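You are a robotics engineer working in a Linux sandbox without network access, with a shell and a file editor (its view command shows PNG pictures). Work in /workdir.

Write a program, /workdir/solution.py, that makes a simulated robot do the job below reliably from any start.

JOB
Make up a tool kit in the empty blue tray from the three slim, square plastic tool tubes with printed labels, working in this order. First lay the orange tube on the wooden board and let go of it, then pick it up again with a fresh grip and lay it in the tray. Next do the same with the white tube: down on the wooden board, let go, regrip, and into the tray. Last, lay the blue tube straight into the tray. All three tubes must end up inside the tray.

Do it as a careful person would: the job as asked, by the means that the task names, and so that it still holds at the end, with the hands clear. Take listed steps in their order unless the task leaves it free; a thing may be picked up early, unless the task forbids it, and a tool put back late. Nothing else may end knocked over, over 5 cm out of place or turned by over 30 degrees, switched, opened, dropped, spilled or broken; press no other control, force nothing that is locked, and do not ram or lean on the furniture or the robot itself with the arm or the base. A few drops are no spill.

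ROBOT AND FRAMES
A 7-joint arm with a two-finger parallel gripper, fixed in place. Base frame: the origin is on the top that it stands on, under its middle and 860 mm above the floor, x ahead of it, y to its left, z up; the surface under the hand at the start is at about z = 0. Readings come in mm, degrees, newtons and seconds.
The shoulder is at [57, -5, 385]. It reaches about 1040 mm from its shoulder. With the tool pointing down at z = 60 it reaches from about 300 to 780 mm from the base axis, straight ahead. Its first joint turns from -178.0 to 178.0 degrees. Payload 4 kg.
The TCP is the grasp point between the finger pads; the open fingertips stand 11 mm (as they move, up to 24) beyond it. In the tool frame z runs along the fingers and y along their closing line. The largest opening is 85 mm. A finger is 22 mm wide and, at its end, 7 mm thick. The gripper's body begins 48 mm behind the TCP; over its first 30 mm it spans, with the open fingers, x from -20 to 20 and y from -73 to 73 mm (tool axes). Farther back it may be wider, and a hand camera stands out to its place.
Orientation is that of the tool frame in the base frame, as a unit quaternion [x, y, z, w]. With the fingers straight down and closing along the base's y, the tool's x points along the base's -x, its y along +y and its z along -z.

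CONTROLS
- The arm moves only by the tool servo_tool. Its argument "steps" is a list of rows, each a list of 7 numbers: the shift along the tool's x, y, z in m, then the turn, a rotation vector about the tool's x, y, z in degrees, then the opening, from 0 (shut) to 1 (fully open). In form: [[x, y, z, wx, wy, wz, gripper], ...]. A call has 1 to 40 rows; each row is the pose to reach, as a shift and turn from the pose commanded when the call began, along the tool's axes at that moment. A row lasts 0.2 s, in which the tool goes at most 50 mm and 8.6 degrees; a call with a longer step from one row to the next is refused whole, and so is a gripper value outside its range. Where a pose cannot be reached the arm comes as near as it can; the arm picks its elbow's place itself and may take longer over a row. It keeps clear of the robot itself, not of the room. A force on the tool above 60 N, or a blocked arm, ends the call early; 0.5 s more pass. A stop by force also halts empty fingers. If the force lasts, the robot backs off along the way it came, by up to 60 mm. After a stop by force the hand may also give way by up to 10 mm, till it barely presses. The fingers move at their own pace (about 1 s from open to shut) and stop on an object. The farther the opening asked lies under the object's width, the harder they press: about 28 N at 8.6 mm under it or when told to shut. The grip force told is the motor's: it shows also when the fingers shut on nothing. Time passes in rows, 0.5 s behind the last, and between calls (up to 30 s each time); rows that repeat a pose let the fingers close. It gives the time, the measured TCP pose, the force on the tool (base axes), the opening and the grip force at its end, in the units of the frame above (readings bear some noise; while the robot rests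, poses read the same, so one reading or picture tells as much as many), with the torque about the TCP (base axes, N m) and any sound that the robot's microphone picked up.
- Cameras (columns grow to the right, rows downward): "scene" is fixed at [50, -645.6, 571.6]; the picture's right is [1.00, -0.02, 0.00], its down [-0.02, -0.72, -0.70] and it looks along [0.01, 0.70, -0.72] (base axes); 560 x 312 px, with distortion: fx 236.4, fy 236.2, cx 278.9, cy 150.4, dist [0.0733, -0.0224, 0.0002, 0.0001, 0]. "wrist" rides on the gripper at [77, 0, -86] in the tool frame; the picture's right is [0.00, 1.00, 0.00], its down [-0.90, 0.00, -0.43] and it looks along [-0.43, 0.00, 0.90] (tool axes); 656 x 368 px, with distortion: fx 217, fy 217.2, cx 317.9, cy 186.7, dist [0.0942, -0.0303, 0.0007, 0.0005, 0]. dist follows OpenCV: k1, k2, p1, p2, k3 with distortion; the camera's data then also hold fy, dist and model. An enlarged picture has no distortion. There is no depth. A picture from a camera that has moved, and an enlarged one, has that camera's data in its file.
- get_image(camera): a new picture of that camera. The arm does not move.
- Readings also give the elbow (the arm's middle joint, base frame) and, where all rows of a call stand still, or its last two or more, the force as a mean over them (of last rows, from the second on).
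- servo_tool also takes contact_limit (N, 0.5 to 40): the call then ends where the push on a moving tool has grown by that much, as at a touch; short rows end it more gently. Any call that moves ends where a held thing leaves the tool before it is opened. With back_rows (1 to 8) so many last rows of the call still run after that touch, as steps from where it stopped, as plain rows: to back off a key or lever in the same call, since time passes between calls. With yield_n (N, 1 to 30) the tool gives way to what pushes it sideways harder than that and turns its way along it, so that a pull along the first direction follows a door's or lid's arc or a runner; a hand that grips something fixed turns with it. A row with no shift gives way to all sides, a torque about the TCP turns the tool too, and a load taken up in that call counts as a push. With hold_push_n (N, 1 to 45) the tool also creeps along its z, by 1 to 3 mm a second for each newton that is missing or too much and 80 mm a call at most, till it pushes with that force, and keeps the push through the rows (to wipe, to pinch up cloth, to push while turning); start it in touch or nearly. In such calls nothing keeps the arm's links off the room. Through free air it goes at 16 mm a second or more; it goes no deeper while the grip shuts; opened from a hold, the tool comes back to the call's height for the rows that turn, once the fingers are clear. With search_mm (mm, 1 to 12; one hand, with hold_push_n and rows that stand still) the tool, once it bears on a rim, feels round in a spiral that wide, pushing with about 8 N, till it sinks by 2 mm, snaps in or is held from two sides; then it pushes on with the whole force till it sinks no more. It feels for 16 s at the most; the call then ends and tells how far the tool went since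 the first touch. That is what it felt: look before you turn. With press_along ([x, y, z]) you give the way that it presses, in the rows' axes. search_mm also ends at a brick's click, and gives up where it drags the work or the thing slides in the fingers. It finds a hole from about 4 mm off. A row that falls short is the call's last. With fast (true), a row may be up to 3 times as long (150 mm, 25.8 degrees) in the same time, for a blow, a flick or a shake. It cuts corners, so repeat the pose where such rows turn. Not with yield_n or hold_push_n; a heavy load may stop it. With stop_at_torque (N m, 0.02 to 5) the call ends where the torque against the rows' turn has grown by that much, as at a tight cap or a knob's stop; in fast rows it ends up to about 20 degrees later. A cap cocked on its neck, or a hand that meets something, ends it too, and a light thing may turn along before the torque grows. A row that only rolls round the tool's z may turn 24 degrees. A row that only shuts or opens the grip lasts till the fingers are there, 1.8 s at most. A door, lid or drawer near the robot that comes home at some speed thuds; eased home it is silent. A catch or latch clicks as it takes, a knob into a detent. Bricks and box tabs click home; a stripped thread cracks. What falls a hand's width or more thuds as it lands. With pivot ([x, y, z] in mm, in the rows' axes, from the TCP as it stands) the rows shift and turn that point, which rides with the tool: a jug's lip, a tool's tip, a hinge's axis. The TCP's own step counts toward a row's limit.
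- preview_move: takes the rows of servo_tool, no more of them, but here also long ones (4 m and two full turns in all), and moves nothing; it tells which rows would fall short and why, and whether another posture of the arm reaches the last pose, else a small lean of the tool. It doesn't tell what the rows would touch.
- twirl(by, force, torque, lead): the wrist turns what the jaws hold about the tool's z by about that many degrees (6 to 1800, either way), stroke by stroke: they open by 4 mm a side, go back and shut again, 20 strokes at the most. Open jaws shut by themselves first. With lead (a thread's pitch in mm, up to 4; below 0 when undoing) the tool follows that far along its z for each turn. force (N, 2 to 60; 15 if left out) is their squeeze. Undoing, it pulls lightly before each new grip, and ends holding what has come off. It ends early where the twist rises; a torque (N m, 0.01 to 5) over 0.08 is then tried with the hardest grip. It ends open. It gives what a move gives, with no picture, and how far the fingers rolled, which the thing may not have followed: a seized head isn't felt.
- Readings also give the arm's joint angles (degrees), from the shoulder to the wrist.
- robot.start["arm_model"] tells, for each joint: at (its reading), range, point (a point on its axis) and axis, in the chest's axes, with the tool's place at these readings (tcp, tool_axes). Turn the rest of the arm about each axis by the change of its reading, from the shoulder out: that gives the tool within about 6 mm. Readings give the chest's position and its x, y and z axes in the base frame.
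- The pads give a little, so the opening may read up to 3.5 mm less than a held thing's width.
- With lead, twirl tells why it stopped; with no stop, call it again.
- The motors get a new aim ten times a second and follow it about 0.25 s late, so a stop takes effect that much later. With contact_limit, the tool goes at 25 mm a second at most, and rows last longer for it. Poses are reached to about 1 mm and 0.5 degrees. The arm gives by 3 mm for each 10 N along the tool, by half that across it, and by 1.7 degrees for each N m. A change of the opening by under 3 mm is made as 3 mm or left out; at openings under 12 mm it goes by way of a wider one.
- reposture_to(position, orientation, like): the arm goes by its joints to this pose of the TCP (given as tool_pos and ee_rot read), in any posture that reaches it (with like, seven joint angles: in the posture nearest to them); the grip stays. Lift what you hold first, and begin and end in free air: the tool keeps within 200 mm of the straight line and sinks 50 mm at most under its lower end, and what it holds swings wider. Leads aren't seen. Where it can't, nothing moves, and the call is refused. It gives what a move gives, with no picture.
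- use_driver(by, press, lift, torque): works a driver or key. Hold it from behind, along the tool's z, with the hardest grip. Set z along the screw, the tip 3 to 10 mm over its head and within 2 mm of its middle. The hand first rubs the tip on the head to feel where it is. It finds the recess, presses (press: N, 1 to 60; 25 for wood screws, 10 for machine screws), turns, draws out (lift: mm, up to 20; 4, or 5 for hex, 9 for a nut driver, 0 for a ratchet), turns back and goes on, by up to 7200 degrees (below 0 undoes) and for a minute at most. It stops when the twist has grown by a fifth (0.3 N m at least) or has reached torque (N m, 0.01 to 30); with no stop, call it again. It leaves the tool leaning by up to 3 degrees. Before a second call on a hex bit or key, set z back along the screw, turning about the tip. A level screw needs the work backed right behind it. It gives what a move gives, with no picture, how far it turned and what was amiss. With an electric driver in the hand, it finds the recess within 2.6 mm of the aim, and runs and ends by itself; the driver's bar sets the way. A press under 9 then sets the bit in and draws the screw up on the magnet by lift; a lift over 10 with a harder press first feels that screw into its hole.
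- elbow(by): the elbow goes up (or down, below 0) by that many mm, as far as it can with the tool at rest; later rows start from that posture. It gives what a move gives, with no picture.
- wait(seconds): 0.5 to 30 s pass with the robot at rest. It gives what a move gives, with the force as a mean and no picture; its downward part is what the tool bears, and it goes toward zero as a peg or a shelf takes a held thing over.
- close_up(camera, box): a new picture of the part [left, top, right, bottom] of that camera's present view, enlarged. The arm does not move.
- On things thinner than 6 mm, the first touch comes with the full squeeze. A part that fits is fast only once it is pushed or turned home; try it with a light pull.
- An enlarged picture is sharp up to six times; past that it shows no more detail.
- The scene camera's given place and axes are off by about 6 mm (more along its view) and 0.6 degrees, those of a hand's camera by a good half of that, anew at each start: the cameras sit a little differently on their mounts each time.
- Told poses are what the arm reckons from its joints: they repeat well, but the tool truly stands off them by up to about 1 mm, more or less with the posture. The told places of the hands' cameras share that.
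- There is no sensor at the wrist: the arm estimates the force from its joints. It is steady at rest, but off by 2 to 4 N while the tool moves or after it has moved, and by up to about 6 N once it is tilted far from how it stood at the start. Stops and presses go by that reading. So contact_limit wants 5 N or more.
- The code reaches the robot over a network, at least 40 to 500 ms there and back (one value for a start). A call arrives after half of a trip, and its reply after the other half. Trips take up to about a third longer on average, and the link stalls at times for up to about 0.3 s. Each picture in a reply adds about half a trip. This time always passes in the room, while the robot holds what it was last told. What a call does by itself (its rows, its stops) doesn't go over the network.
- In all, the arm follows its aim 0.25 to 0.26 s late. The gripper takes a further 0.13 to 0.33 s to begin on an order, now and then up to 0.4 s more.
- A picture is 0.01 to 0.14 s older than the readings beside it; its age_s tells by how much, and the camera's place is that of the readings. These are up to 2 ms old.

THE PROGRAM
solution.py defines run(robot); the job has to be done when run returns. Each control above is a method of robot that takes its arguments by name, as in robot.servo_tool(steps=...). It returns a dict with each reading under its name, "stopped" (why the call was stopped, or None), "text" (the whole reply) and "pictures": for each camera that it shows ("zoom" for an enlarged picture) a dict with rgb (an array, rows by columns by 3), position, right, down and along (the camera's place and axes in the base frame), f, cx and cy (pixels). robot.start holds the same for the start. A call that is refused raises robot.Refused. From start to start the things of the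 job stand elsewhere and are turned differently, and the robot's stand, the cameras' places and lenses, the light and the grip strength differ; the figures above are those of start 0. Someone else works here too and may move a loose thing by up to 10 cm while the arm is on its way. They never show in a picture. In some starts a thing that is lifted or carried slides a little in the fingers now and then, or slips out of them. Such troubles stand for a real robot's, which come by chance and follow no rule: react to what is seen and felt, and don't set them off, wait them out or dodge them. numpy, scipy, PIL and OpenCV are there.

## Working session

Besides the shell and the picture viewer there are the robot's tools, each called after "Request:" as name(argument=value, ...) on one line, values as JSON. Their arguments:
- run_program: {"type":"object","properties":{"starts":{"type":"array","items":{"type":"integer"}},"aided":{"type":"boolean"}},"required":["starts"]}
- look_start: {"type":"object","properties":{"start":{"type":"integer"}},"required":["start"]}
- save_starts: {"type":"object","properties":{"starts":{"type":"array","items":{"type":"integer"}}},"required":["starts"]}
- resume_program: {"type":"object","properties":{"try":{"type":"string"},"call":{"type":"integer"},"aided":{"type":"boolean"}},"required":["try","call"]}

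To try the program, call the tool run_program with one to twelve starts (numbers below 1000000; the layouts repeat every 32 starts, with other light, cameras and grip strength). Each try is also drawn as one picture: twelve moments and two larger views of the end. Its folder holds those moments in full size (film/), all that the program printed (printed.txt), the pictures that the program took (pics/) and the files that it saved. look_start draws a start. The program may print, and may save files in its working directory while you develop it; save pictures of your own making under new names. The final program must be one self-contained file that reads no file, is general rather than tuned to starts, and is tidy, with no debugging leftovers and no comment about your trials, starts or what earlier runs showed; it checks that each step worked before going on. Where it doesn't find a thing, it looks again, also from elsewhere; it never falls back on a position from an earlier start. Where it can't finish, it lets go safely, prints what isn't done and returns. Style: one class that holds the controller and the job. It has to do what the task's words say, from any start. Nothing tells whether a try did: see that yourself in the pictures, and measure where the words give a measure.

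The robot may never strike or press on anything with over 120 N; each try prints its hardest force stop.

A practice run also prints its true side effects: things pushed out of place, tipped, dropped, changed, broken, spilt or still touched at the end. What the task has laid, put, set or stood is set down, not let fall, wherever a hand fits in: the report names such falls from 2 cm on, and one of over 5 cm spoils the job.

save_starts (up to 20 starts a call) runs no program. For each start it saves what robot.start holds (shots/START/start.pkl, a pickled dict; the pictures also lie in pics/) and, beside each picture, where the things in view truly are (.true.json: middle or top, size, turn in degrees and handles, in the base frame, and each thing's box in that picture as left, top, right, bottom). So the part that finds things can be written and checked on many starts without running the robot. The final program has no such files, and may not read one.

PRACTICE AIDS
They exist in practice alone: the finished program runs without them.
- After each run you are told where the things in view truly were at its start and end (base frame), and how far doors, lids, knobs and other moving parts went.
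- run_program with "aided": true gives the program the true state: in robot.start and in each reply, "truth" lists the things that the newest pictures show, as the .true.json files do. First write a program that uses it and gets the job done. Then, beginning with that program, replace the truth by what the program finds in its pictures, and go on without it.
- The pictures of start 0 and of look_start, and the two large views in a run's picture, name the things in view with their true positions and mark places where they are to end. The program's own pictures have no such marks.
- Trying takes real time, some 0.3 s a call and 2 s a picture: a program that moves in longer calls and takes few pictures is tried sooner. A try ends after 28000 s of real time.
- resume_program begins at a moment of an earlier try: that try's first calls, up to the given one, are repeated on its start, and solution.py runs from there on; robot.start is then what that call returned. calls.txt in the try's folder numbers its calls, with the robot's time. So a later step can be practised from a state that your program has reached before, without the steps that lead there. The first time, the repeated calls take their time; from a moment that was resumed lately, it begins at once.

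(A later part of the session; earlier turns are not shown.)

View /workdir/dev/v.png

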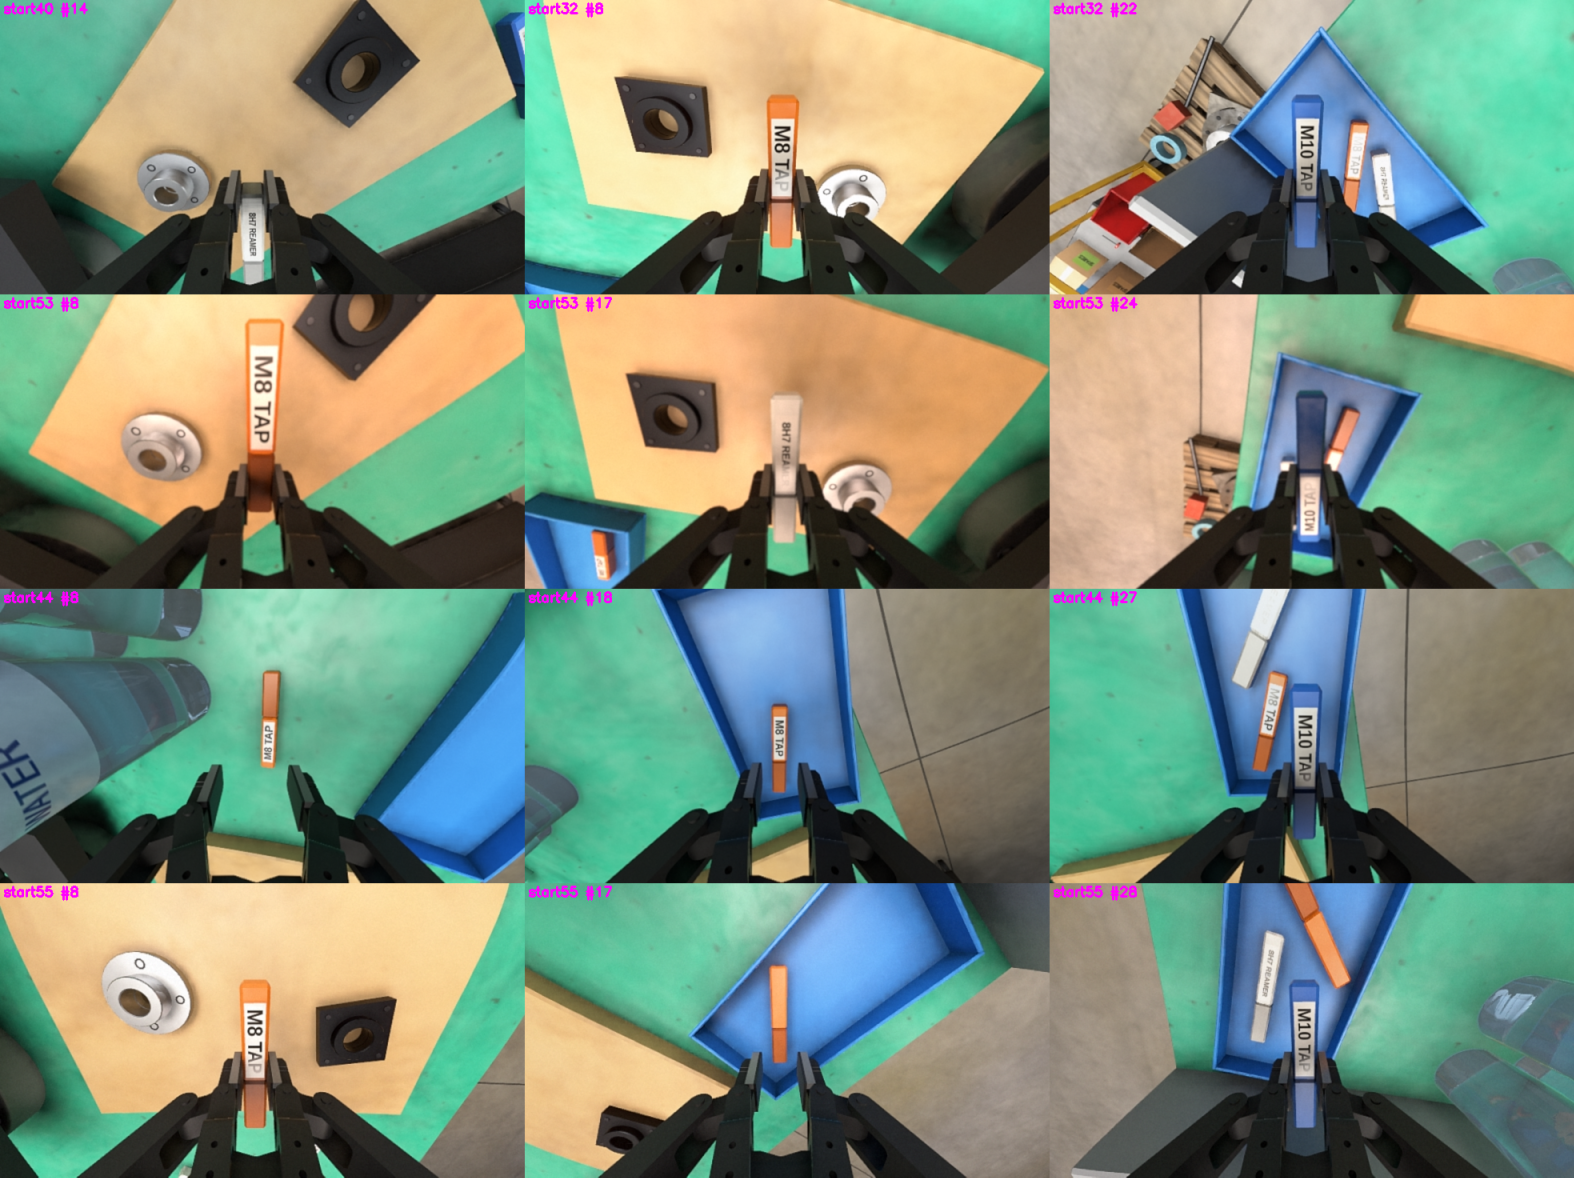

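```bash
cd /workdir && ls dev runs | head -80 && wc -l dev/*.py && cat dev/build.sh && cat dev/head.py
```

```text
dev:
act.py
build.sh
core.py
crop.py
data.py
ed.py
geo.py
head.py
job.py
m_scene0.png
m_scene1.png
m_wrist0.png
m_wrist1.png
mos.py
see.py
t1.py
t10.py
t11.py
t2.py
t3.py
t4.py
t5.py
t6.py
t7.py
t8.py
t9.pkl
t9.py
tab.py
v.png
wrap.py

runs:
002_start1
004_start20
005_start1
005_start25
006_start32
006_start33
006_start34
006_start35
006_start38
006_start40
006_start42
006_start45
006_start55
006_start57
006_start60
006_start61
007_start3
007_start7
007_start9
008_start3
008_start7
008_start9
009_start32
009_start33
009_start34
009_start36
009_start37
009_start38
009_start40
009_start42
009_start44
009_start48
009_start53
009_start55
   321 dev/act.py
  1009 dev/core.py
    12 dev/crop.py
    44 dev/data.py
    10 dev/ed.py
    15 dev/geo.py
    66 dev/head.py
   190 dev/job.py
    14 dev/mos.py
   432 dev/see.py
    16 dev/t1.py
    25 dev/t10.py
    19 dev/t11.py
    29 dev/t2.py
    21 dev/t3.py
    19 dev/t4.py
    17 dev/t5.py
    15 dev/t6.py
    21 dev/t7.py
    24 dev/t8.py
    34 dev/t9.py
    15 dev/tab.py
    74 dev/wrap.py
  2442 total
cd /workdir
cat dev/head.py dev/see.py dev/act.py dev/job.py > dev/core.py
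if [ "$1" = final ]; then grep -v '#DEV' dev/core.py > solution.py; else cat dev/core.py dev/wrap.py > solution.py; fi
python3 -c "import ast;ast.parse(open('solution.py').read())"
"""Makes up a tool kit: three tool tubes go into the blue tray, two of them by way of the board.

Lengths are in mm and angles in degrees, in the base frame unless said otherwise.
A box has a centre, axes (as columns) and a size.
A pose of the hand is [x, y, z, turn, lean x, lean y]: the TCP, the camera's heading counted from
the arm's own (close to the last joint's angle), and how far the fingers lean from straight down.
"""
import itertools
from types import SimpleNamespace

import cv2
import numpy as np
from scipy import ndimage, optimize
from scipy.spatial.transform import Rotation

# The things: length, width and height, and other measures.
TUBE = np.array([120.0, 18.0, 18.0])
BOARD = np.array([420.0, 270.0, 30.0])
TRAY = np.array([260.0, 140.0, 35.0])
TRAY_WALL = 4.0
TRAY_FLOOR = 4.0
LID_RADIUS = 16.0
BOTTLE_RADIUS = 41.0
BOTTLE_HEIGHT = 292.0
PART_HEIGHT = 35.0          # allowed for whatever else lies on the board

# The hand and the arm.
PAD = np.array([22.0, 7.0, 37.0])
FULL_OPENING = 85.0
GRIP_OPENING = 6.0          # far enough under a tube's width for a firm grip
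RELEASE_OPENING = 27.0
MAX_TURN = 140.0            # beyond this the arm swings its elbow out to spare the wrist
MIN_RADIUS = 265.0          # from the first joint's axis
MAX_AZIMUTH = 98.0          # the stand's post is behind this
CARRY_HEIGHT = 120.0        # TCP heights
HOVER_HEIGHT = 95.0         # above a grasp
CLEAR_HEIGHT = 370.0        # over everything on the bench
SURVEY_HEIGHT = 450.0

STEPS = (("orange", "board"), ("orange", "tray"), ("white", "board"), ("white", "tray"), ("blue", "tray"))
CORNERS = np.array(list(itertools.product((-0.5, 0.5), repeat=3)))
PLAN_AREA = (-300.0, 900.0, -820.0, 920.0)      # x and y range of the plan views


class ToolKitJob:
    """Finds the things with the cameras, moves the arm among them and does the job."""

    def __init__(self, robot):
        self.robot = robot
        self.reading = robot.start
        self.opening = FULL_OPENING     # as last asked for
        self.camera_shift = np.zeros(3)  # from its told place, in the tool frame
        self.held = None                # the held tube's box, in the tool frame
        self.board = None
        self.tray = None
        self.upstand = None
        self.tubes = {}                 # the tubes that lie somewhere, by colour
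        self.parts = []                 # what else lies on the board
        self.bottles = []
        if "arm_model" not in robot.start: return #DEV
        model = robot.start["arm_model"]
        joints = np.array(model["point"]) + robot.start["chest position"]
        self.shoulder = np.array([joints[0, 0], joints[0, 1], joints[1, 2]])
        self.hand_length = np.linalg.norm(np.subtract(model["tcp"], model["point"][5]))
        self.wrist_reach = np.linalg.norm(joints[3] - joints[1]) + np.linalg.norm(joints[5] - joints[3]) - 15
```

```bash
cd /workdir && cat dev/see.py
```

```text
    # ------------------------------------------------------------------ geometry

    @staticmethod
    def wrap(angle):
        return (angle + 180.0) % 360.0 - 180.0

    @staticmethod
    def ramp(value, zero, one):
        return np.clip((value - zero) / (one - zero), 0.0, 1.0)

    @staticmethod
    def heading(vector):
        return np.degrees(np.arctan2(vector[..., 1], vector[..., 0]))

    @staticmethod
    def direction(angle):
        return np.stack([np.cos(np.radians(angle)), np.sin(np.radians(angle))], -1)

    @staticmethod
    def box(x, y, foot, yaw, size):
        """An upright box that stands at height foot."""
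        cos, sin = np.cos(np.radians(yaw)), np.sin(np.radians(yaw))
        return SimpleNamespace(centre=np.array([x, y, foot + size[2] / 2]), size=np.asarray(size, float),
                               axes=np.array([[cos, -sin, 0.0], [sin, cos, 0.0], [0.0, 0.0, 1.0]]))

    def tube_between(self, ends):
        """A tube whose axis runs through these two points."""
        axis = ends[1] - ends[0]
        angles = [self.heading(axis), -np.degrees(np.arcsin(axis[2] / np.linalg.norm(axis)))]
        return SimpleNamespace(centre=ends.mean(axis=0), size=TUBE,
                               axes=Rotation.from_euler("ZY", angles, degrees=True).as_matrix())

    @staticmethod
    def axis_points(box, count):
        return box.centre + np.linspace(-0.5, 0.5, count)[:, None] * box.size[0] * box.axes[:, 0]

    def footing(self, box):
        """A box's x, y and yaw."""
        return np.array([*box.centre[:2], self.heading(box.axes[:, 0])])

    @staticmethod
    def corners(box):
        return box.centre + (CORNERS * box.size) @ box.axes.T

    @staticmethod
    def inset(box, xy):
        """How far these places lie inside the outline of an upright box."""
        local = (np.asarray(xy)[..., :2] - box.centre[:2]) @ box.axes[:2, :2]
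        return (box.size[:2] / 2 - np.abs(local)).min(axis=-1)

    def surface(self, xy):
        """Height of the bench, the board or the tray's floor under these places."""
        height = np.zeros(np.shape(xy)[:-1])
        for box, top in ((self.tray, TRAY_FLOOR), (self.board, BOARD[2])):
            if box is not None:
                height = np.where(self.inset(box, xy) > 0, top, height)
        return height

    # ------------------------------------------------------------------ pictures

    def make_view(self, picture):
        """A picture without distortion, with its colours and the pixels that the hand leaves free."""
        rgb = picture["rgb"]
        lens = np.array([[picture["f"], 0, picture["cx"]],
                         [0, picture.get("fy", picture["f"]), picture["cy"]], [0, 0, 1.0]])
        shown = np.ones(rgb.shape[:2], np.uint8)
        if "dist" in picture:
            rgb, shown = (cv2.undistort(image, lens, np.asarray(picture["dist"], float))
                          for image in (rgb, shown))
        rgb = cv2.GaussianBlur(rgb.astype(np.float32) / 255, (0, 0), 0.7)
        hue, saturation, value = cv2.split(cv2.cvtColor(rgb, cv2.COLOR_RGB2HSV))
        light = float(np.percentile(value, 85))
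        dark = (value < 0.42 * light) & (np.ptp(rgb, axis=2) < 0.1)
        dark[:len(dark) // 2] = False
        labels = ndimage.label(dark | (shown == 0))[0]
        hand = np.isin(labels, labels[-1][labels[-1] > 0]) & dark
        hidden = ndimage.binary_dilation(hand, iterations=4) | ndimage.binary_dilation(shown == 0, iterations=2)
        axes = np.array([picture["right"], picture["down"], picture["along"]])
        lab = cv2.cvtColor(rgb, cv2.COLOR_RGB2Lab) / np.float32(light)
        return SimpleNamespace(rgb=rgb, lab=lab, hue=hue, saturation=saturation, value=value, light=light,
                               free=(~hidden).astype(np.float32), matrix=lens @ axes, f=picture["f"],
                               position=np.asarray(picture["position"], float))

    @staticmethod
    def altered(thing, **changes):
        return SimpleNamespace(**{**vars(thing), **changes})

    @staticmethod
    def project(view, points):
        rays = (points - view.position) @ view.matrix.T
        return np.clip(rays[..., :2] / np.maximum(rays[..., 2:], 1e-3), -2e4, 2e4).astype(np.float32)

    @staticmethod
    def sample(image, pixels):
        grid = pixels if pixels.ndim == 3 else pixels[None]
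        values = cv2.remap(image, grid.astype(np.float32), None, cv2.INTER_LINEAR)
        return values.reshape(pixels.shape[:-1] + image.shape[2:])

    def outline_mask(self, view, points, margin=0):
        mask = np.zeros(view.hue.shape, np.uint8)
        cv2.fillConvexPoly(mask, cv2.convexHull(np.rint(self.project(view, points)).astype(np.int32)), 1)
        return cv2.dilate(mask, np.ones((2 * margin + 1,) * 2, np.uint8)) > 0

    def tint(self, view, low, high, saturation):
        """How well each pixel falls into a range of hues, from 0 to 1."""
        return (self.ramp(view.hue, low - 3, low + 3) * self.ramp(view.hue, high + 3, high - 3)
                * self.ramp(view.saturation, saturation - 0.05, saturation + 0.05)
                * self.ramp(view.value, 0.12 * view.light, 0.22 * view.light))

    def paleness(self, view):
        return (self.ramp(view.saturation, 0.21, 0.13)
                * self.ramp(view.value, 0.45 * view.light, 0.6 * view.light))

    @staticmethod
    def highlights(view, width, print_width=1):
        """By how much patches up to this many pixels wide are whiter than what is round them."""
        white = cv2.morphologyEx(view.rgb.min(axis=2), cv2.MORPH_CLOSE, np.ones((print_width,) * 2, np.uint8))
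        disc = cv2.getStructuringElement(cv2.MORPH_ELLIPSE, (width, width))
        return cv2.morphologyEx(white, cv2.MORPH_TOPHAT, disc) / view.light

    def wood(self, view):
        return self.tint(view, 22, 75, 0.16) * self.ramp(view.value, 0.35 * view.light, 0.5 * view.light)

    def tray_blue(self, view):
        return self.tint(view, 186, 232, 0.33)

    def plastic(self, lab, colour):
        """How well these Lab colours suit a tube; a label counts as white."""
        light, red, yellow = np.moveaxis(lab, -1, 0)
        if colour == "orange":
            return self.ramp(red, 9, 15) * self.ramp(yellow, 12, 20)
        if colour == "blue":
            return self.ramp(red, -8, -2) * self.ramp(yellow, -11, -17)
        return self.ramp(light, 45, 60) * self.ramp(abs(red - 1), 15, 9) * self.ramp(abs(yellow - 6), 20, 14)

    # ------------------------------------------------------------------ finding things

    @staticmethod
    def plan_grid(cell, area=PLAN_AREA):
        return np.stack(np.meshgrid(np.arange(area[0], area[1], cell), np.arange(area[2], area[3], cell)), -1)

    def plan_view(self, views, maps, grid, height):
        """The mean of the views' maps, seen from above at this height, and how many views show each cell."""
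        points = np.dstack([grid, np.broadcast_to(height, grid.shape[:2])])
        total, count = 0.0, 0.0
        for view, image in zip(views, maps):
            pixels = self.project(view, points)
            free = self.sample(view.free, pixels)
            total, count = total + free * self.sample(image, pixels), count + free
        return total / np.maximum(count, 1e-3), count

    def match_rectangle(self, plan, grid, size, gap, band):
        """Places (x, y, yaw) where a rectangle of this size stands out best in a plan view."""
        cell = grid[0, 1, 0] - grid[0, 0, 0]
        reach = int((np.hypot(*size[:2]) / 2 + gap + band) / cell) + 1
        offsets = np.stack(np.meshgrid(*[np.arange(-reach, reach + 1) * cell] * 2), -1)
        yaws = np.arange(0.0, 180.0, 6.0)
        scores = []
        for yaw in yaws:
            beyond = np.abs(offsets @ self.box(0, 0, 0, yaw, size).axes[:2, :2]) - size[:2] / 2
            inside = beyond.max(-1) < 0
            kernel = inside / inside.sum()
            for side in (0, 1):
                strip = (beyond[..., side] > gap) & (beyond[..., side] < gap + band) & (beyond[..., 1 - side] < 0)
                kernel -= 0.5 * strip / strip.sum()
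            scores.append(cv2.filter2D(plan, -1, kernel.astype(np.float32), borderType=cv2.BORDER_CONSTANT))
        return self.best_places(scores, yaws, grid, 2, size[0] / 3)

    @staticmethod
    def best_places(scores, yaws, grid, number, apart):
        best, turn = np.max(scores, 0), np.argmax(scores, 0)
        places = []
        while len(places) < number and best.max() > 0.2:
            at = np.unravel_index(best.argmax(), best.shape)
            places.append(np.array([*grid[at], yaws[turn[at]]]))
            best[np.linalg.norm(grid - grid[at], axis=-1) < apart] = 0
        return places

    def edge_contrast(self, view, image, box, band):
        """The contrast along a box's outline: inside minus outside in a map, or any change in a colour picture."""
        hull = cv2.convexHull(self.project(view, self.corners(box)), clockwise=False)[:, 0]
        edges = np.roll(hull, -1, 0) - hull
        lengths = np.linalg.norm(edges, axis=1) + 1e-6
        share = (np.arange(24) + 0.5) / 24
        points = (hull[:, None] + edges[:, None] * share[:, None]).reshape(-1, 2)
        normals = np.repeat(edges[:, ::-1] * [1, -1] / lengths[:, None], len(share), 0)
        pixels = max(1.2, band * view.f / np.linalg.norm(box.centre - view.position))
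        probes = points + normals * pixels * np.array([-1.0, -0.4, 0.4, 1.0])[:, None, None]
        values = self.sample(image, probes)
        contrast = values[:2].mean(0) - values[2:].mean(0)
        if image.ndim == 3:
            contrast = np.tanh(np.linalg.norm(contrast, axis=1) / 21)
        free = self.sample(view.free, probes).min(0)
        weights = np.repeat(np.sqrt(lengths) / np.sqrt(lengths).sum(), len(share)) / len(share)
        return SimpleNamespace(total=weights @ (contrast * free), seen=weights @ free, contrast=contrast * free,
                               weights=weights, points=points, normals=normals)

    def fit_outlines(self, views, maps, make_boxes, start, steps, bands, stiffness=0.0):
        """Adjusts the numbers that make some boxes till their outlines lie on the maps' edges."""
        def misfit(change, band):
            totals = [self.edge_contrast(view, image, box, band).total
                      for box in make_boxes(start + change * steps) for view, image in zip(views, maps)]
            return stiffness * (change @ change) - sum(totals)

        change = np.zeros(len(start))
        for band in bands:
            simplex = np.vstack([change, change + np.eye(len(start)) * band / bands[0]])
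            change = optimize.minimize(misfit, change, (band,), "Nelder-Mead",
                                       options={"initial_simplex": simplex, "xatol": 0.02, "fatol": 1e-3}).x
        return start + change * steps

    def fit_box(self, views, maps, make_box, *settings):
        return make_box(self.fit_outlines(views, maps, lambda numbers: [make_box(numbers)], *settings))

    def find_slab(self, views, colour_map, size):
        """The board or the tray, or None where too little of its outline is seen."""
        maps = [colour_map(view).astype(np.float32) for view in views]
        grid = self.plan_grid(6.0)
        plan = self.plan_view(views, maps, grid, 0.7 * size[2])[0]
        best, best_score = None, 0.45
        for place in self.match_rectangle(plan, grid, size, 10, 25):
            box = self.fit_box(views, maps, lambda p: self.box(p[0], p[1], 0, p[2], size),
                               place, np.array([10.0, 10.0, 3.0]), (14, 6, 2.5))
            edges = [self.edge_contrast(view, image, box, 8) for view, image in zip(views, maps)]
            score = sum(edge.total for edge in edges) / max(sum(edge.seen for edge in edges), 0.6)
            if score > best_score:
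                best, best_score = box, score
                best.score = score #DEV
        return best

    def tube_places(self, view, colour):
        """Places (x, y, yaw) of strips as long as a tube that differ from what lies on both sides of them."""
        reach = min(1.5 * view.position[2], 560)
        grid = self.plan_grid(3.0, np.repeat(view.position[:2], 2) + [-reach, reach, -reach, reach])
        pixels = self.project(view, np.dstack([grid, self.surface(grid) + 0.75 * TUBE[2]]))
        lab = cv2.blur(self.sample(view.lab, pixels), (2, 2))
        own = self.plastic(lab, colour) * self.sample(view.free, pixels)
        either = np.maximum(own, self.plastic(lab, "white") * self.sample(view.free, pixels))
        either = cv2.morphologyEx(either, cv2.MORPH_CLOSE, np.ones((3, 3), np.uint8))

        def at(image, distance, yaw):
            return np.roll(image, -np.rint(self.direction(yaw)[::-1] * distance / 3).astype(int), (0, 1))

        yaws = np.arange(0.0, 180.0, 6.0)
        scores = []
        for yaw in yaws:
            sides = [np.square(lab - at(lab, way, yaw + 90)) @ np.ones(3, np.float32) for way in (-19, 19)]
            ridge = either * np.tanh(np.sqrt(np.minimum(*sides)) / 22)
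            strip = np.array([at(ridge, along, yaw) for along in np.linspace(-50, 50, 9)])
            beyond = np.maximum(at(ridge, -72, yaw), at(ridge, 72, yaw))
            coloured = np.maximum(at(own, -35, yaw), at(own, 35, yaw))
            scores.append(coloured * (strip.mean(0) + 0.5 * strip.min(0) - 0.5 * beyond))
        return self.best_places(scores, yaws, grid, 4, 22)

    def tube_score(self, view, colour, box):
        """How surely this box is the tube: filled with its colour and label, edged all round, and on the bench."""
        spots = np.array([[x, y, 0.3] for x in np.linspace(-0.44, 0.44, 19) for y in (-0.22, 0, 0.22)])
        pixels = self.project(view, box.centre + (spots * box.size) @ box.axes.T)
        inside = self.sample(view.lab, pixels)
        own, label = self.plastic(inside, colour), self.plastic(inside, "white")
        if self.sample(view.free, pixels).mean() < 0.9 or own.mean() < (0.7 if colour == "white" else 0.28):
            return 0.0
        filled = np.maximum(own, label).reshape(-1, 3).max(axis=1).mean()
        edge = self.edge_contrast(view, view.lab, box, 5)
        scale = view.f / np.linalg.norm(box.centre - view.position)
        beyond = self.sample(view.lab, edge.points + edge.normals * 6 * scale)
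        body = np.median(inside[own >= own.mean() - 0.01], axis=0)
        ends_here = self.ramp(np.linalg.norm(beyond - body, axis=1), 4, 14)
        axis = (pixels[-2] - pixels[1]) / np.linalg.norm(pixels[-2] - pixels[1])
        sides = []
        for way in (axis, -axis, axis[::-1] * [1, -1], axis[::-1] * [-1, 1]):
            facing = edge.weights * (edge.normals @ way > 0.7)
            sides.append(facing @ (edge.contrast * ends_here) / max(facing.sum(), 1e-6))
        on_bench = 1.0 if self.surface(self.corners(box)).any() else self.ramp(np.mean(beyond[:, 1] < -12), 0.1, 0.3)
        doubt = 0.0
        for other in (tube for name, tube in self.tubes.items() if name != colour):
            covered = self.outline_mask(view, self.corners(other), margin=int(4 * scale))
            doubt += self.ramp(self.sample(np.float32(covered), pixels).mean(), 0.2, 0.45)
        if colour == "blue":
            doubt += self.sample(np.float32(self.wall_mask(view)), pixels).mean() * self.ramp(label.mean(), 0.4, 0.25)
        box.dbg = (own.mean(), filled, *sides, on_bench, doubt) #DEV
        return filled * on_bench * (1 - 0.5 * min(doubt, 1)) * (np.mean(sides) + min(sides)) / 2

    def against_tray(self, view):
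        """The view with the tray made green, since its blue is only a little less violet than the blue tube's."""
        outline = self.outline_mask(view, self.corners(self.tray), margin=4)
        blue = outline * self.tint(view, 170, 255, 0.15)
        bare = (blue * view.free > 0.5) & (view.hue > 195)
        if bare.sum() < 500:
            return view
        hue = np.where(bare, view.hue, np.median(view.hue[bare]))
        usual = 195 + cv2.medianBlur(np.uint8((hue - 195) * 4), int(50 * view.f / view.position[2]) | 1) / 4
        tray = blue * self.ramp(cv2.medianBlur(view.hue, 3) - usual, 4.0, 1.5)
        return self.altered(view, lab=np.float32(view.lab - tray[..., None] * [0, 40, 0]))

    def wall_mask(self, view):
        """The pixels in which the tray's walls stand."""
        inner = self.corners(self.altered(self.tray, size=TRAY - 2 * TRAY_WALL))
        floor = self.outline_mask(view, inner[::2]) & self.outline_mask(view, inner[1::2])
        return self.outline_mask(view, self.corners(self.tray), margin=2) & ~floor

    def may_be_propped(self, tube, colour, margin):
        """Whether a tube reaches so near to the board's edge, a wall or another thing that it may lie on it."""
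        points = self.axis_points(tube, 25)
        things = [*self.parts, *self.tray_walls(), *(other for name, other in self.tubes.items() if name != colour)]
        return (np.abs(self.inset(self.board, points)).min() < margin + 3
                or any(self.inset(thing, points).max() > -margin for thing in things))

    def fit_tube(self, view, colour, place):
        """The tube near this place with its score: flat on the surface or, where that fits badly, raised."""
        foot = float(self.surface(place[:2]))

        def level(numbers):
            rise = np.clip(numbers[3], -foot, 60 - foot) if len(numbers) > 3 else 0.0
            shift = (view.position[:2] - numbers[:2]) * rise / (view.position[2] - foot - TUBE[2] / 2)
            return self.box(*(numbers[:2] + shift), foot + rise, numbers[2], TUBE)

        flat = self.fit_box([view], [view.lab], level, place, np.array([4.0, 4.0, 3.0]), (7, 3.5, 2))
        flat.score = self.tube_score(view, colour, flat)
        if flat.score > 0.8 or view.position[2] > CLEAR_HEIGHT or not self.may_be_propped(flat, colour, 12):
            return flat
        raised = self.fit_box([view], [view.lab], level, np.append(place, 15), np.array([5.0, 5.0, 3.0, 12.0]), (9, 4, 2))
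        raised.score = self.tube_score(view, colour, raised) - 0.08
        return max(flat, raised, key=lambda tube: tube.score)

    def find_tube(self, view, colour):
        """The tube of this colour in a view, or None. Less is asked of one that lies where it is expected."""
        view = self.against_tray(view)
        places = self.tube_places(view, colour)
        expected = self.tubes.get(colour)
        if expected is not None:
            places.append(self.footing(expected))
        found = [self.fit_tube(view, colour, place) for place in places]
        for tube in found if expected is not None else ():
            if np.linalg.norm(tube.centre - expected.centre) < 12 and abs(tube.axes[:, 0] @ expected.axes[:, 0]) > 0.98:
                tube.score += 0.2
        self.dbg = found #DEV
        return max((tube for tube in found if tube.score > 0.55), key=lambda tube: tube.score, default=None)

    def triangulate(self, views, tubes):
        """A tube from its two ends as two views show them, or None where they disagree."""
        first, second = (self.axis_points(tube, 2) for tube in tubes)
        if tubes[0].axes[:, 0] @ tubes[1].axes[:, 0] < 0:
            second = second[::-1]
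        cameras = np.array([view.position for view in views])
        ends = []
        for rays in np.stack([first, second], axis=1) - cameras:
            across = np.array([np.eye(3) - np.outer(ray, ray) / (ray @ ray) for ray in rays])
            ends.append(np.linalg.solve(across.sum(axis=0), np.einsum("nij,nj->i", across, cameras)))
        if abs(np.linalg.norm(ends[1] - ends[0]) - TUBE[0]) > 15:
            return None
        labs = [self.against_tray(view).lab for view in views]
        return self.fit_box(views, labs, lambda p: self.tube_between(p.reshape(2, 3)),
                            np.ravel(ends), np.full(6, 3.0), (4, 2), 0.003)

    def measure_held(self, view, colour):
        """Finds how far along itself the held tube sits in the fingers, as it may have been moved or have slid."""
        view = self.against_tray(view)
        shifts = np.arange(-70.0, 71.0, 2.0) - self.held.centre[0]
        tube = self.held_box()
        along = np.arange(-150.0, 151.0, 2.0)
        spots = np.stack(np.meshgrid(along - self.held.centre[0], [-5.0, 0.0, 5.0], [0.0]), -1).reshape(3, -1, 3)
        pixels = self.project(view, tube.centre + spots @ tube.axes.T)
        lab, free = self.sample(view.lab, pixels), self.sample(view.free, pixels).min(axis=0)
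        plastic = np.maximum(self.plastic(lab, colour), self.plastic(lab, "white")).max(axis=0)
        return along, plastic, free, lab

    def find_parts(self, views):
        """Boxes round whatever covers the board."""
        grid = self.plan_grid(4.0)
        plan, count = self.plan_view(views, [self.wood(view) for view in views], grid, BOARD[2])
        covered = (plan < 0.5) & (count > 0.5) & (self.inset(self.board, grid) > 12)
        labels, number = ndimage.label(ndimage.binary_opening(ndimage.binary_fill_holes(covered), iterations=2))
        parts = []
        for label in range(1, number + 1):
            (x, y), (length, width), yaw = cv2.minAreaRect(grid[labels == label].astype(np.float32))
            parts.append(self.box(x, y, BOARD[2], yaw, [length + 4, width + 4, PART_HEIGHT]))
        return parts

    def find_bottles(self, views):
        """The bottles' axes, by their lids: discs that all views show white at a lid's height."""
        grid = self.plan_grid(5.0)
        bright = [self.highlights(view, 51) for view in views]
        white = [self.paleness(view) * self.ramp(view.value, 0.7 * view.light, 0.9 * view.light) for view in views]
        radii = np.hypot(*np.mgrid[-6:7, -6:7]) * 5.0
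        disc, ring = radii < LID_RADIUS - 4, (radii > LID_RADIUS + 4) & (radii < LID_RADIUS + 14)
        disc, ring = (np.float32(kernel / kernel.sum()) for kernel in (disc, ring))
        heights = BOTTLE_HEIGHT + np.array([-10.0, -2.0, 6.0])
        scores = []
        for height in heights:
            contrast, count, whiteness = 0.0, 0, 1.0
            for view, *maps in zip(views, bright, white):
                (spots, free), (pale, _) = (self.plan_view([view], [image], grid, height) for image in maps)
                shown = cv2.filter2D(free, -1, disc) > 0.9
                contrast = contrast + shown * cv2.filter2D(spots, -1, disc - ring)
                whiteness = np.minimum(whiteness, np.where(shown, cv2.filter2D(pale, -1, disc), 1))
                count = count + shown
            scores.append(contrast / np.maximum(count, 1) * whiteness * (count > 1))
        best = np.max(scores, 0)
        bottles, limit = [], max(0.15, 0.35 * best.max())
        while best.max() > limit:
            at = np.unravel_index(best.argmax(), best.shape)
            bottles.append(self.box(*grid[at], 0, 0, [0, 0, BOTTLE_HEIGHT]))
            best[np.linalg.norm(grid - grid[at], axis=-1) < 1.6 * BOTTLE_RADIUS] = 0
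        return bottles

    def find_upstand(self, views):
        """The bench's upstand, by its pale top edge: a long line on which the views agree at one height."""
        grid = self.plan_grid(5.0)
        maps = [self.ramp(self.highlights(view, 17), 0.04, 0.16) * self.ramp(view.saturation, 0.3, 0.2)
                for view in views]
        best, best_length = None, 200.0
        for height in np.arange(70.0, 260.0, 8.0):
            plan, count = self.plan_view(views, maps, grid, height)
            marked = (plan > 0.5) & (count > 1.9)
            points, weights = grid[marked], plan[marked]
            for yaw in np.arange(0.0, 180.0, 1.0) if len(points) else ():
                offsets = points @ self.direction(yaw + 90)
                votes = np.bincount(((offsets - offsets.min()) / 5).astype(int), weights)
                votes = np.convolve(votes, np.ones(3))
                length = votes.max() * 5 / 3
                if length > best_length:
                    middle = offsets.min() + (votes.argmax() - 0.5) * 5
                    best, best_length = (points[np.abs(offsets - middle) < 12], height), length
        if best is None:
            return None
        points, height = best
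        along = np.linalg.svd(points - points.mean(0), full_matrices=False)[2][0]
        box = self.box(*points.mean(0), 0, self.heading(along), [3000, 16, height + 6])
        box.score = best_length
        return box
```

```bash
cd /workdir && cat dev/act.py
```

```text
    # ------------------------------------------------------------------ poses

    def azimuth(self, place):
        return self.heading(place[..., :2] - self.shoulder[:2])

    def radius(self, place):
        return np.linalg.norm(place[..., :2] - self.shoulder[:2], axis=-1)

    def frames(self, poses):
        """The tool's axes at these poses."""
        yaw = np.radians(self.azimuth(poses) + poses[:, 3])
        cos, sin, zero = np.cos(yaw), np.sin(yaw), np.zeros(len(poses))
        down = np.stack([cos, sin, zero, sin, -cos, zero, zero, zero, zero - 1], -1).reshape(-1, 3, 3)
        lean = Rotation.from_rotvec(np.column_stack([poses[:, 5], -poses[:, 4], zero]), degrees=True)
        return lean.as_matrix() @ down

    def within_reach(self, poses):
        """The poses, leaning outward as far as the arm needs to reach them."""
        poses = np.array(poses, float)
        outward = self.direction(self.azimuth(poses))
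        for _ in range(4):
            wrist = poses[:, :3] - self.hand_length * self.frames(poses)[:, :, 2] - self.shoulder
            span = np.sqrt(np.maximum(self.wrist_reach ** 2 - wrist[:, 2] ** 2, 0))
            excess = np.maximum(np.linalg.norm(wrist[:, :2], axis=1) - span, 0)
            poses[:, 4:] += outward * np.degrees(excess / self.hand_length)[:, None]
        return poses

    def poses_for(self, targets, yaws, leans, offsets):
        """Poses that bring points of the tool frame (offsets) to the targets, the camera heading at yaws."""
        poses = np.column_stack([targets, np.zeros(len(targets)), leans])
        for _ in range(3):
            poses[:, 3] = self.wrap(yaws - self.azimuth(poses))
            poses[:, :3] = targets - np.einsum("nij,nj->ni", self.frames(poses), offsets)
            poses[:, 4:] = leans
            poses = self.within_reach(poses)
        poses[:, 3] = self.wrap(yaws - self.azimuth(poses))
        return poses

    def tool(self):
        """The TCP and the tool's axes as they read now."""
        return np.array(self.reading["tool_pos"], float), Rotation.from_quat(self.reading["ee_rot"]).as_matrix()

    def pose(self):
        place, axes = self.tool()
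        lean = self.direction(self.heading(axes[:, 2])) * np.degrees(np.arccos(min(1.0, -axes[2, 2])))
        upright = Rotation.from_rotvec([-lean[1], lean[0], 0], degrees=True).apply(axes[:, 0])
        joint = self.reading["joint angles"][6]
        turn = joint + self.wrap(self.heading(upright) - self.azimuth(place) - joint)
        return np.array([*place, turn, *lean])

    @staticmethod
    def at_height(pose, height):
        return np.array([*pose[:2], height, *pose[3:]])

    # ------------------------------------------------------------------ room round the hand

    @staticmethod
    def fingertip(opening):
        """How far the fingertips stand beyond the TCP."""
        return np.sqrt(57.5 ** 2 - (opening / 2 - 5.5) ** 2) - 33.4

    def hand_shape(self, opening):
        """The hand and the held tube as discs (x, y, z, radius) in the tool frame."""
        half, tip = opening / 2, self.fingertip(opening)
        finger = [(8, half + 3.5, tip, 4), (4, half + 8, tip - 5, 4), (8, half + 3.5, tip - 36, 4),
                  (14, half + 8, tip - 37, 6), (5, half + 24, tip - 43, 8),
                  (5, (half + 83) / 2, (tip - 110) / 2, 8), (5, 59, -67, 8), (5, 59, -90, 8)]
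        discs = [(x * i, y * j, z, r) for x, y, z, r in finger for i in (-1, 1) for j in (-1, 1)]
        discs += [(0, 0, -48, 24), (0, 0, -75, 39), (0, 0, -130, 46), (0, 0, -200, 48), (0, 0, -270, 56)]
        discs += [(-42, y, -72, 17) for y in (-8, 8)] + [(60, 0, -95, 10), (84, 0, -75, 20), (84, 0, -115, 20)]
        discs += [(55, y, z, 20) for y in (-28, 0, 28) for z in (-135, -180)]
        if self.held is not None:
            discs += [(*(self.held.centre + along * self.held.axes[:, 0] + [0, 0, 4]), 9.5)
                      for along in np.linspace(-52, 52, 9)]
        return np.array(discs, float)

    def obstacles(self):
        """Each as (box, rounding, the gap wanted beside it, the gap wanted above it)."""
        found = [(bottle, BOTTLE_RADIUS, 35, 25) for bottle in self.bottles]
        found += [(self.upstand, 0, 25, 20)] if self.upstand is not None else []
        found += [(self.board, 0, 14, 1)] if self.board is not None else []
        found += [(part, 0, 25, 8) for part in self.parts]
        found += [(tube, 0, 10, 5) for tube in self.tubes.values()]
        if self.tray is not None:
            for axis, side in itertools.product((0, 1), (-1, 1)):
                size = np.where(np.arange(3) == axis, TRAY_WALL, TRAY)
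                centre = self.tray.centre + side * (TRAY[axis] - TRAY_WALL) / 2 * self.tray.axes[:, axis]
                found.append((SimpleNamespace(centre=centre, axes=self.tray.axes, size=size), 0, 14, 4))
        return found

    def discs_at(self, poses, opening):
        shape = self.hand_shape(opening)
        return poses[:, None, :3] + shape[:, :3] @ self.frames(poses).transpose(0, 2, 1), shape[:, 3]

    @staticmethod
    def room_beside(obstacle, points, radii):
        """For each pose's discs, the narrowest gap to the obstacle as a share of the gap wanted."""
        box, rounding, beside, above = obstacle
        beyond = np.abs((points[..., :2] - box.centre[:2]) @ box.axes[:2, :2]) - box.size[:2] / 2
        long, wide = beyond[..., 0], beyond[..., 1]
        gap = np.hypot(np.maximum(long, 0), np.maximum(wide, 0)) + np.minimum(np.maximum(long, wide), 0)
        low = points[..., 2] < box.centre[2] + box.size[2] / 2 + above
        return np.where(low, gap - radii - rounding, np.inf).min(axis=1) / beside

    def room(self, poses, opening, ignoring=None):
        """1 where a pose has all the room wanted, 0 where it touches something or the arm cannot take it."""
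        points, radii = self.discs_at(poses, opening)
        shares = [self.room_beside(item, points, radii) for item in self.obstacles() if item[0] is not ignoring]
        shares += [(self.radius(poses) - MIN_RADIUS + 40) / 40, (MAX_AZIMUTH + 12 - np.abs(self.azimuth(poses))) / 8]
        return np.minimum(np.min(shares, axis=0), 1.0)

    # ------------------------------------------------------------------ moving

    def line(self, start, end, step):
        """Poses along the straight way, at most this far and a quarter as many degrees apart."""
        shares = np.linspace(0, 1, 41)[:, None]
        fine = self.within_reach(start + shares * (end - start))
        turns = Rotation.from_matrix(self.frames(fine))
        effort = np.maximum(np.linalg.norm(np.diff(fine[:, :3], axis=0), axis=1) / step,
                            np.degrees((turns[:-1].inv() * turns[1:]).magnitude()) / min(step / 4, 7.0))
        done = np.append(0, np.cumsum(effort + 1e-6))
        count = int(np.ceil(done[-1]))
        marks = np.linspace(0, done[-1], count + 1)
        if count > 2:
            marks = np.sort(np.append(marks, [marks[1] * 0.35, marks[-1] - marks[1] * 0.35]))
        return self.within_reach(start + np.interp(marks[1:], done, shares[:, 0])[:, None] * (end - start))

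    def move(self, target, step=None, **limits):
        """Goes straight to a pose. Tells whether it got there without a stop."""
        poses = self.line(self.pose(), np.asarray(target, float), step or (40 if self.held is None else 28))
        for first in range(0, len(poses), 39):
            part = poses[first:first + 39]
            place, axes = self.tool()
            turns = Rotation.from_matrix(axes.T @ self.frames(part)).as_rotvec(degrees=True)
            rows = np.column_stack([(part[:, :3] - place) @ axes / 1000, turns,
                                    np.full(len(part), self.opening / FULL_OPENING)]).tolist()
            self.reading = self.robot.servo_tool(steps=rows + rows[-1:], **limits)
            if self.reading["stopped"] or np.linalg.norm(self.tool()[0] - part[-1, :3]) > 6:
                return False
        return True

    def set_opening(self, opening):
        self.opening = opening
        self.reading = self.robot.servo_tool(steps=[[0, 0, 0, 0, 0, 0, opening / FULL_OPENING]] * 3)

    def holding(self):
        return self.held is not None and self.reading["opening"] > TUBE[1] - 6

    def routes(self, start, end):
        """Ways from one pose to another, as lists of poses, the shortest first."""
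        top = max(start[2], end[2])
        azimuths = np.linspace(self.azimuth(start), self.azimuth(end), 5)
        spots = [start[:2], end[:2], (start[:2] + end[:2]) / 2]
        spots += [self.shoulder[:2] + radius * self.direction(azimuth)
                  for radius in (350, 470, 590) for azimuth in azimuths]
        ways = [[end]] if abs(start[2] - end[2]) < 60 else []
        for spot in spots:
            before, after = (np.array([*spot, top, *pose[3:]]) for pose in (start, end))
            ways += [[self.at_height(start, top), before, after, self.at_height(end, top), end],
                     [self.at_height(start, top), (before + after) / 2, self.at_height(end, top), end]]
        high = max(top, CLEAR_HEIGHT)
        ways.append([self.at_height(start, high), self.at_height(end, high), end])
        ways.insert(0, [self.at_height(start, top), self.at_height(end, top), end])

        def length(way):
            steps = np.diff([start, *way], axis=0)
            return np.linalg.norm(steps[:, :4] * [1, 1, 2, 2], axis=1).round().sum()

        return sorted(ways, key=length)

    def travel(self, target):
        """Goes round the obstacles to a pose. Returns False where the held tube gets lost on the way."""
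        start, opening = self.pose(), max(self.opening, self.reading["opening"])
        target = self.within_reach([target])[0]
        enough = 0.9 * max(0.3, self.room(np.array([start, target]), opening).min())
        best, best_room = None, -np.inf
        for way in self.routes(start, target):
            poses = np.vstack([self.line(a, b, 25) for a, b in zip([start, *way], way)])
            room = self.room(poses, opening).min()
            if room > best_room + 0.02:
                best, best_room = way, room
            if room >= enough:
                break
        for pose in best:
            if np.abs(pose - self.pose()).max() > 1.0 or pose is best[-1]:
                arrived = self.move(pose)
                if self.held is not None and (not self.holding() or not arrived and not self.still_holding()):
                    return False
                if not arrived and not self.move(pose, step=15, contact_limit=10):
                    raise RuntimeError("the arm is blocked on its way")
        return True

    def still_holding(self):
        self.set_opening(self.opening)
        return self.holding()

    # ------------------------------------------------------------------ looking round

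    def look(self):
        reply = self.robot.get_image(camera="wrist")
        self.shot = reply #DEV
        view = self.make_view(reply["pictures"]["wrist"])
        view.tool = self.tool()
        view.position += view.tool[1] @ self.camera_shift
        return view

    def calibrate(self, views):
        """Finds how the hand's camera sits on its mount, by where the finger pads stand in all views alike."""
        place, axes = views[-1].tool
        opening = self.reading["opening"]
        brightest = np.max([view.value / view.light for view in views], axis=0)
        dark = np.float32(self.ramp(brightest, 0.9, 0.45))
        whole = self.altered(views[-1], free=np.ones_like(dark))

        def pads(shift):
            centres = [[0, side * (opening + PAD[1]) / 2, self.fingertip(opening) - PAD[2] / 2] for side in (-1, 1)]
            return [SimpleNamespace(centre=place + axes @ (centre - shift), axes=axes, size=PAD) for centre in centres]

        self.camera_shift = self.fit_outlines([whole], [dark], pads, np.zeros(3), np.full(3, 3.0), (6, 3, 1.2), 0.001)
        for view in views:
            view.position += view.tool[1] @ self.camera_shift

    def held_box(self, held=None):
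        """The held tube's box in the base frame."""
        held = held or self.held
        place, axes = self.tool()
        return SimpleNamespace(centre=place + axes @ held.centre, axes=axes @ held.axes, size=held.size)

    def past_held_tube(self, view):
        """The view without the pixels that the held tube covers."""
        if self.held is None:
            return view
        covered = self.outline_mask(view, self.corners(self.held_box()), margin=10)
        return self.altered(view, free=view.free * ~covered)

    def overview(self, azimuth, radius=470.0):
        """A view from high above the bench."""
        outward = self.direction(np.clip(azimuth, -MAX_AZIMUTH, MAX_AZIMUTH))
        self.travel(np.array([*(self.shoulder[:2] + radius * outward), SURVEY_HEIGHT, 0, *(12 * outward)]))
        return self.past_held_tube(self.look())

    def sweep_azimuths(self):
        """Directions from which the bench is seen whole, starting at the end nearer to the hand."""
        azimuths = self.azimuth(self.board.centre) + np.array([-38, -12, 14, 36, 54, 70, 86])
        azimuths = np.unique(np.clip(azimuths, -MAX_AZIMUTH, MAX_AZIMUTH))
        return azimuths[::-1] if self.azimuth(self.pose()) > azimuths.mean() else azimuths

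    def survey(self):
        """Rises clear of everything and finds the things and the obstacles."""
        if not self.move(self.at_height(self.pose(), CLEAR_HEIGHT + 10), step=25):
            raise RuntimeError("the hand cannot rise from its start")
        self.board = self.find_slab([self.make_view(self.robot.start["pictures"]["scene"])], self.wood, BOARD)
        for azimuth in (0, -45, 45):
            if self.board is None:
                self.board = self.find_slab([self.overview(azimuth)], self.wood, BOARD)
        if self.board is None:
            raise RuntimeError("the wooden board is not found")
        views = [self.overview(azimuth) for azimuth in self.sweep_azimuths()]
        self.board = self.find_slab(views, self.wood, BOARD) or self.board
        self.parts = self.find_parts(views)
        self.bottles = self.find_bottles(views)
        self.upstand = self.find_upstand(views)
        self.tray = self.find_slab(views, self.tray_blue, TRAY)
        if self.tray is None:
            self.search_tray()
        for colour, _ in STEPS[::2]:
            tube = self.find_tube(views, colour)
            if tube is not None:
                self.tubes[colour] = tube

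    def set_tray(self, tray):
        """Takes a new place for the tray; the tubes in it go with it."""
        if self.tray is not None:
            if tray.axes[:, 0] @ self.tray.axes[:, 0] < 0:
                tray.axes = tray.axes * [-1, -1, 1]
            turn = tray.axes @ self.tray.axes.T
            for tube in self.tubes.values():
                if self.inset(self.tray, tube.centre) > 0:
                    tube.centre, tube.axes = tray.centre + turn @ (tube.centre - self.tray.centre), turn @ tube.axes
        self.tray = tray

    def search_tray(self):
        first = [] if self.tray is None else [self.azimuth(self.tray.centre)]
        for azimuth in first + list(self.sweep_azimuths()):
            tray = self.find_slab([self.overview(azimuth, 560)], self.tray_blue, TRAY)
            if tray is not None:
                return self.set_tray(tray)
        raise RuntimeError("the blue tray is not found")

    def search_tube(self, colour, near):
        """Looks for a tube from above, first where it was last known to be."""
        self.tubes.pop(colour, None)
        spots = [(self.azimuth(near), np.clip(self.radius(near) - 60, 330, 560))]
        spots += [(azimuth, 470) for azimuth in self.sweep_azimuths()]
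        for azimuth, radius in spots:
            view = self.overview(azimuth, radius)
            tray = self.find_slab([view], self.tray_blue, TRAY)
            if tray is not None:
                self.set_tray(tray)
            tube = self.find_tube([view], colour)
            if tube is not None:
                self.tubes[colour] = tube
                return tube
        raise RuntimeError(f"the {colour} tube is not found")

    def refit_slab(self, view, slab, colour_map):
        """The board or tray fitted anew near its known place, or None where it is not there."""
        image = colour_map(view).astype(np.float32)
        start = np.array([*slab.centre[:2], self.heading(slab.axes[:, 0])])
        box = self.fit_box([view], [image], lambda p: self.box(p[0], p[1], 0, p[2], slab.size),
                           start, np.array([4.0, 4.0, 1.5]), (8, 3), 0.001)
        edge = self.edge_contrast(view, image, box, 6)
        box.score = edge.total / max(edge.seen, 0.1)
        return box if box.score > 0.6 else None

    def measure_held(self, view):
        """Corrects the held tube's place between the fingers, where it may have slid."""
        def held(numbers):
            axes = Rotation.from_euler("y", -numbers[2], degrees=True).as_matrix()
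            return SimpleNamespace(centre=np.array([numbers[0], 0, numbers[1]]), axes=axes, size=TUBE)
```

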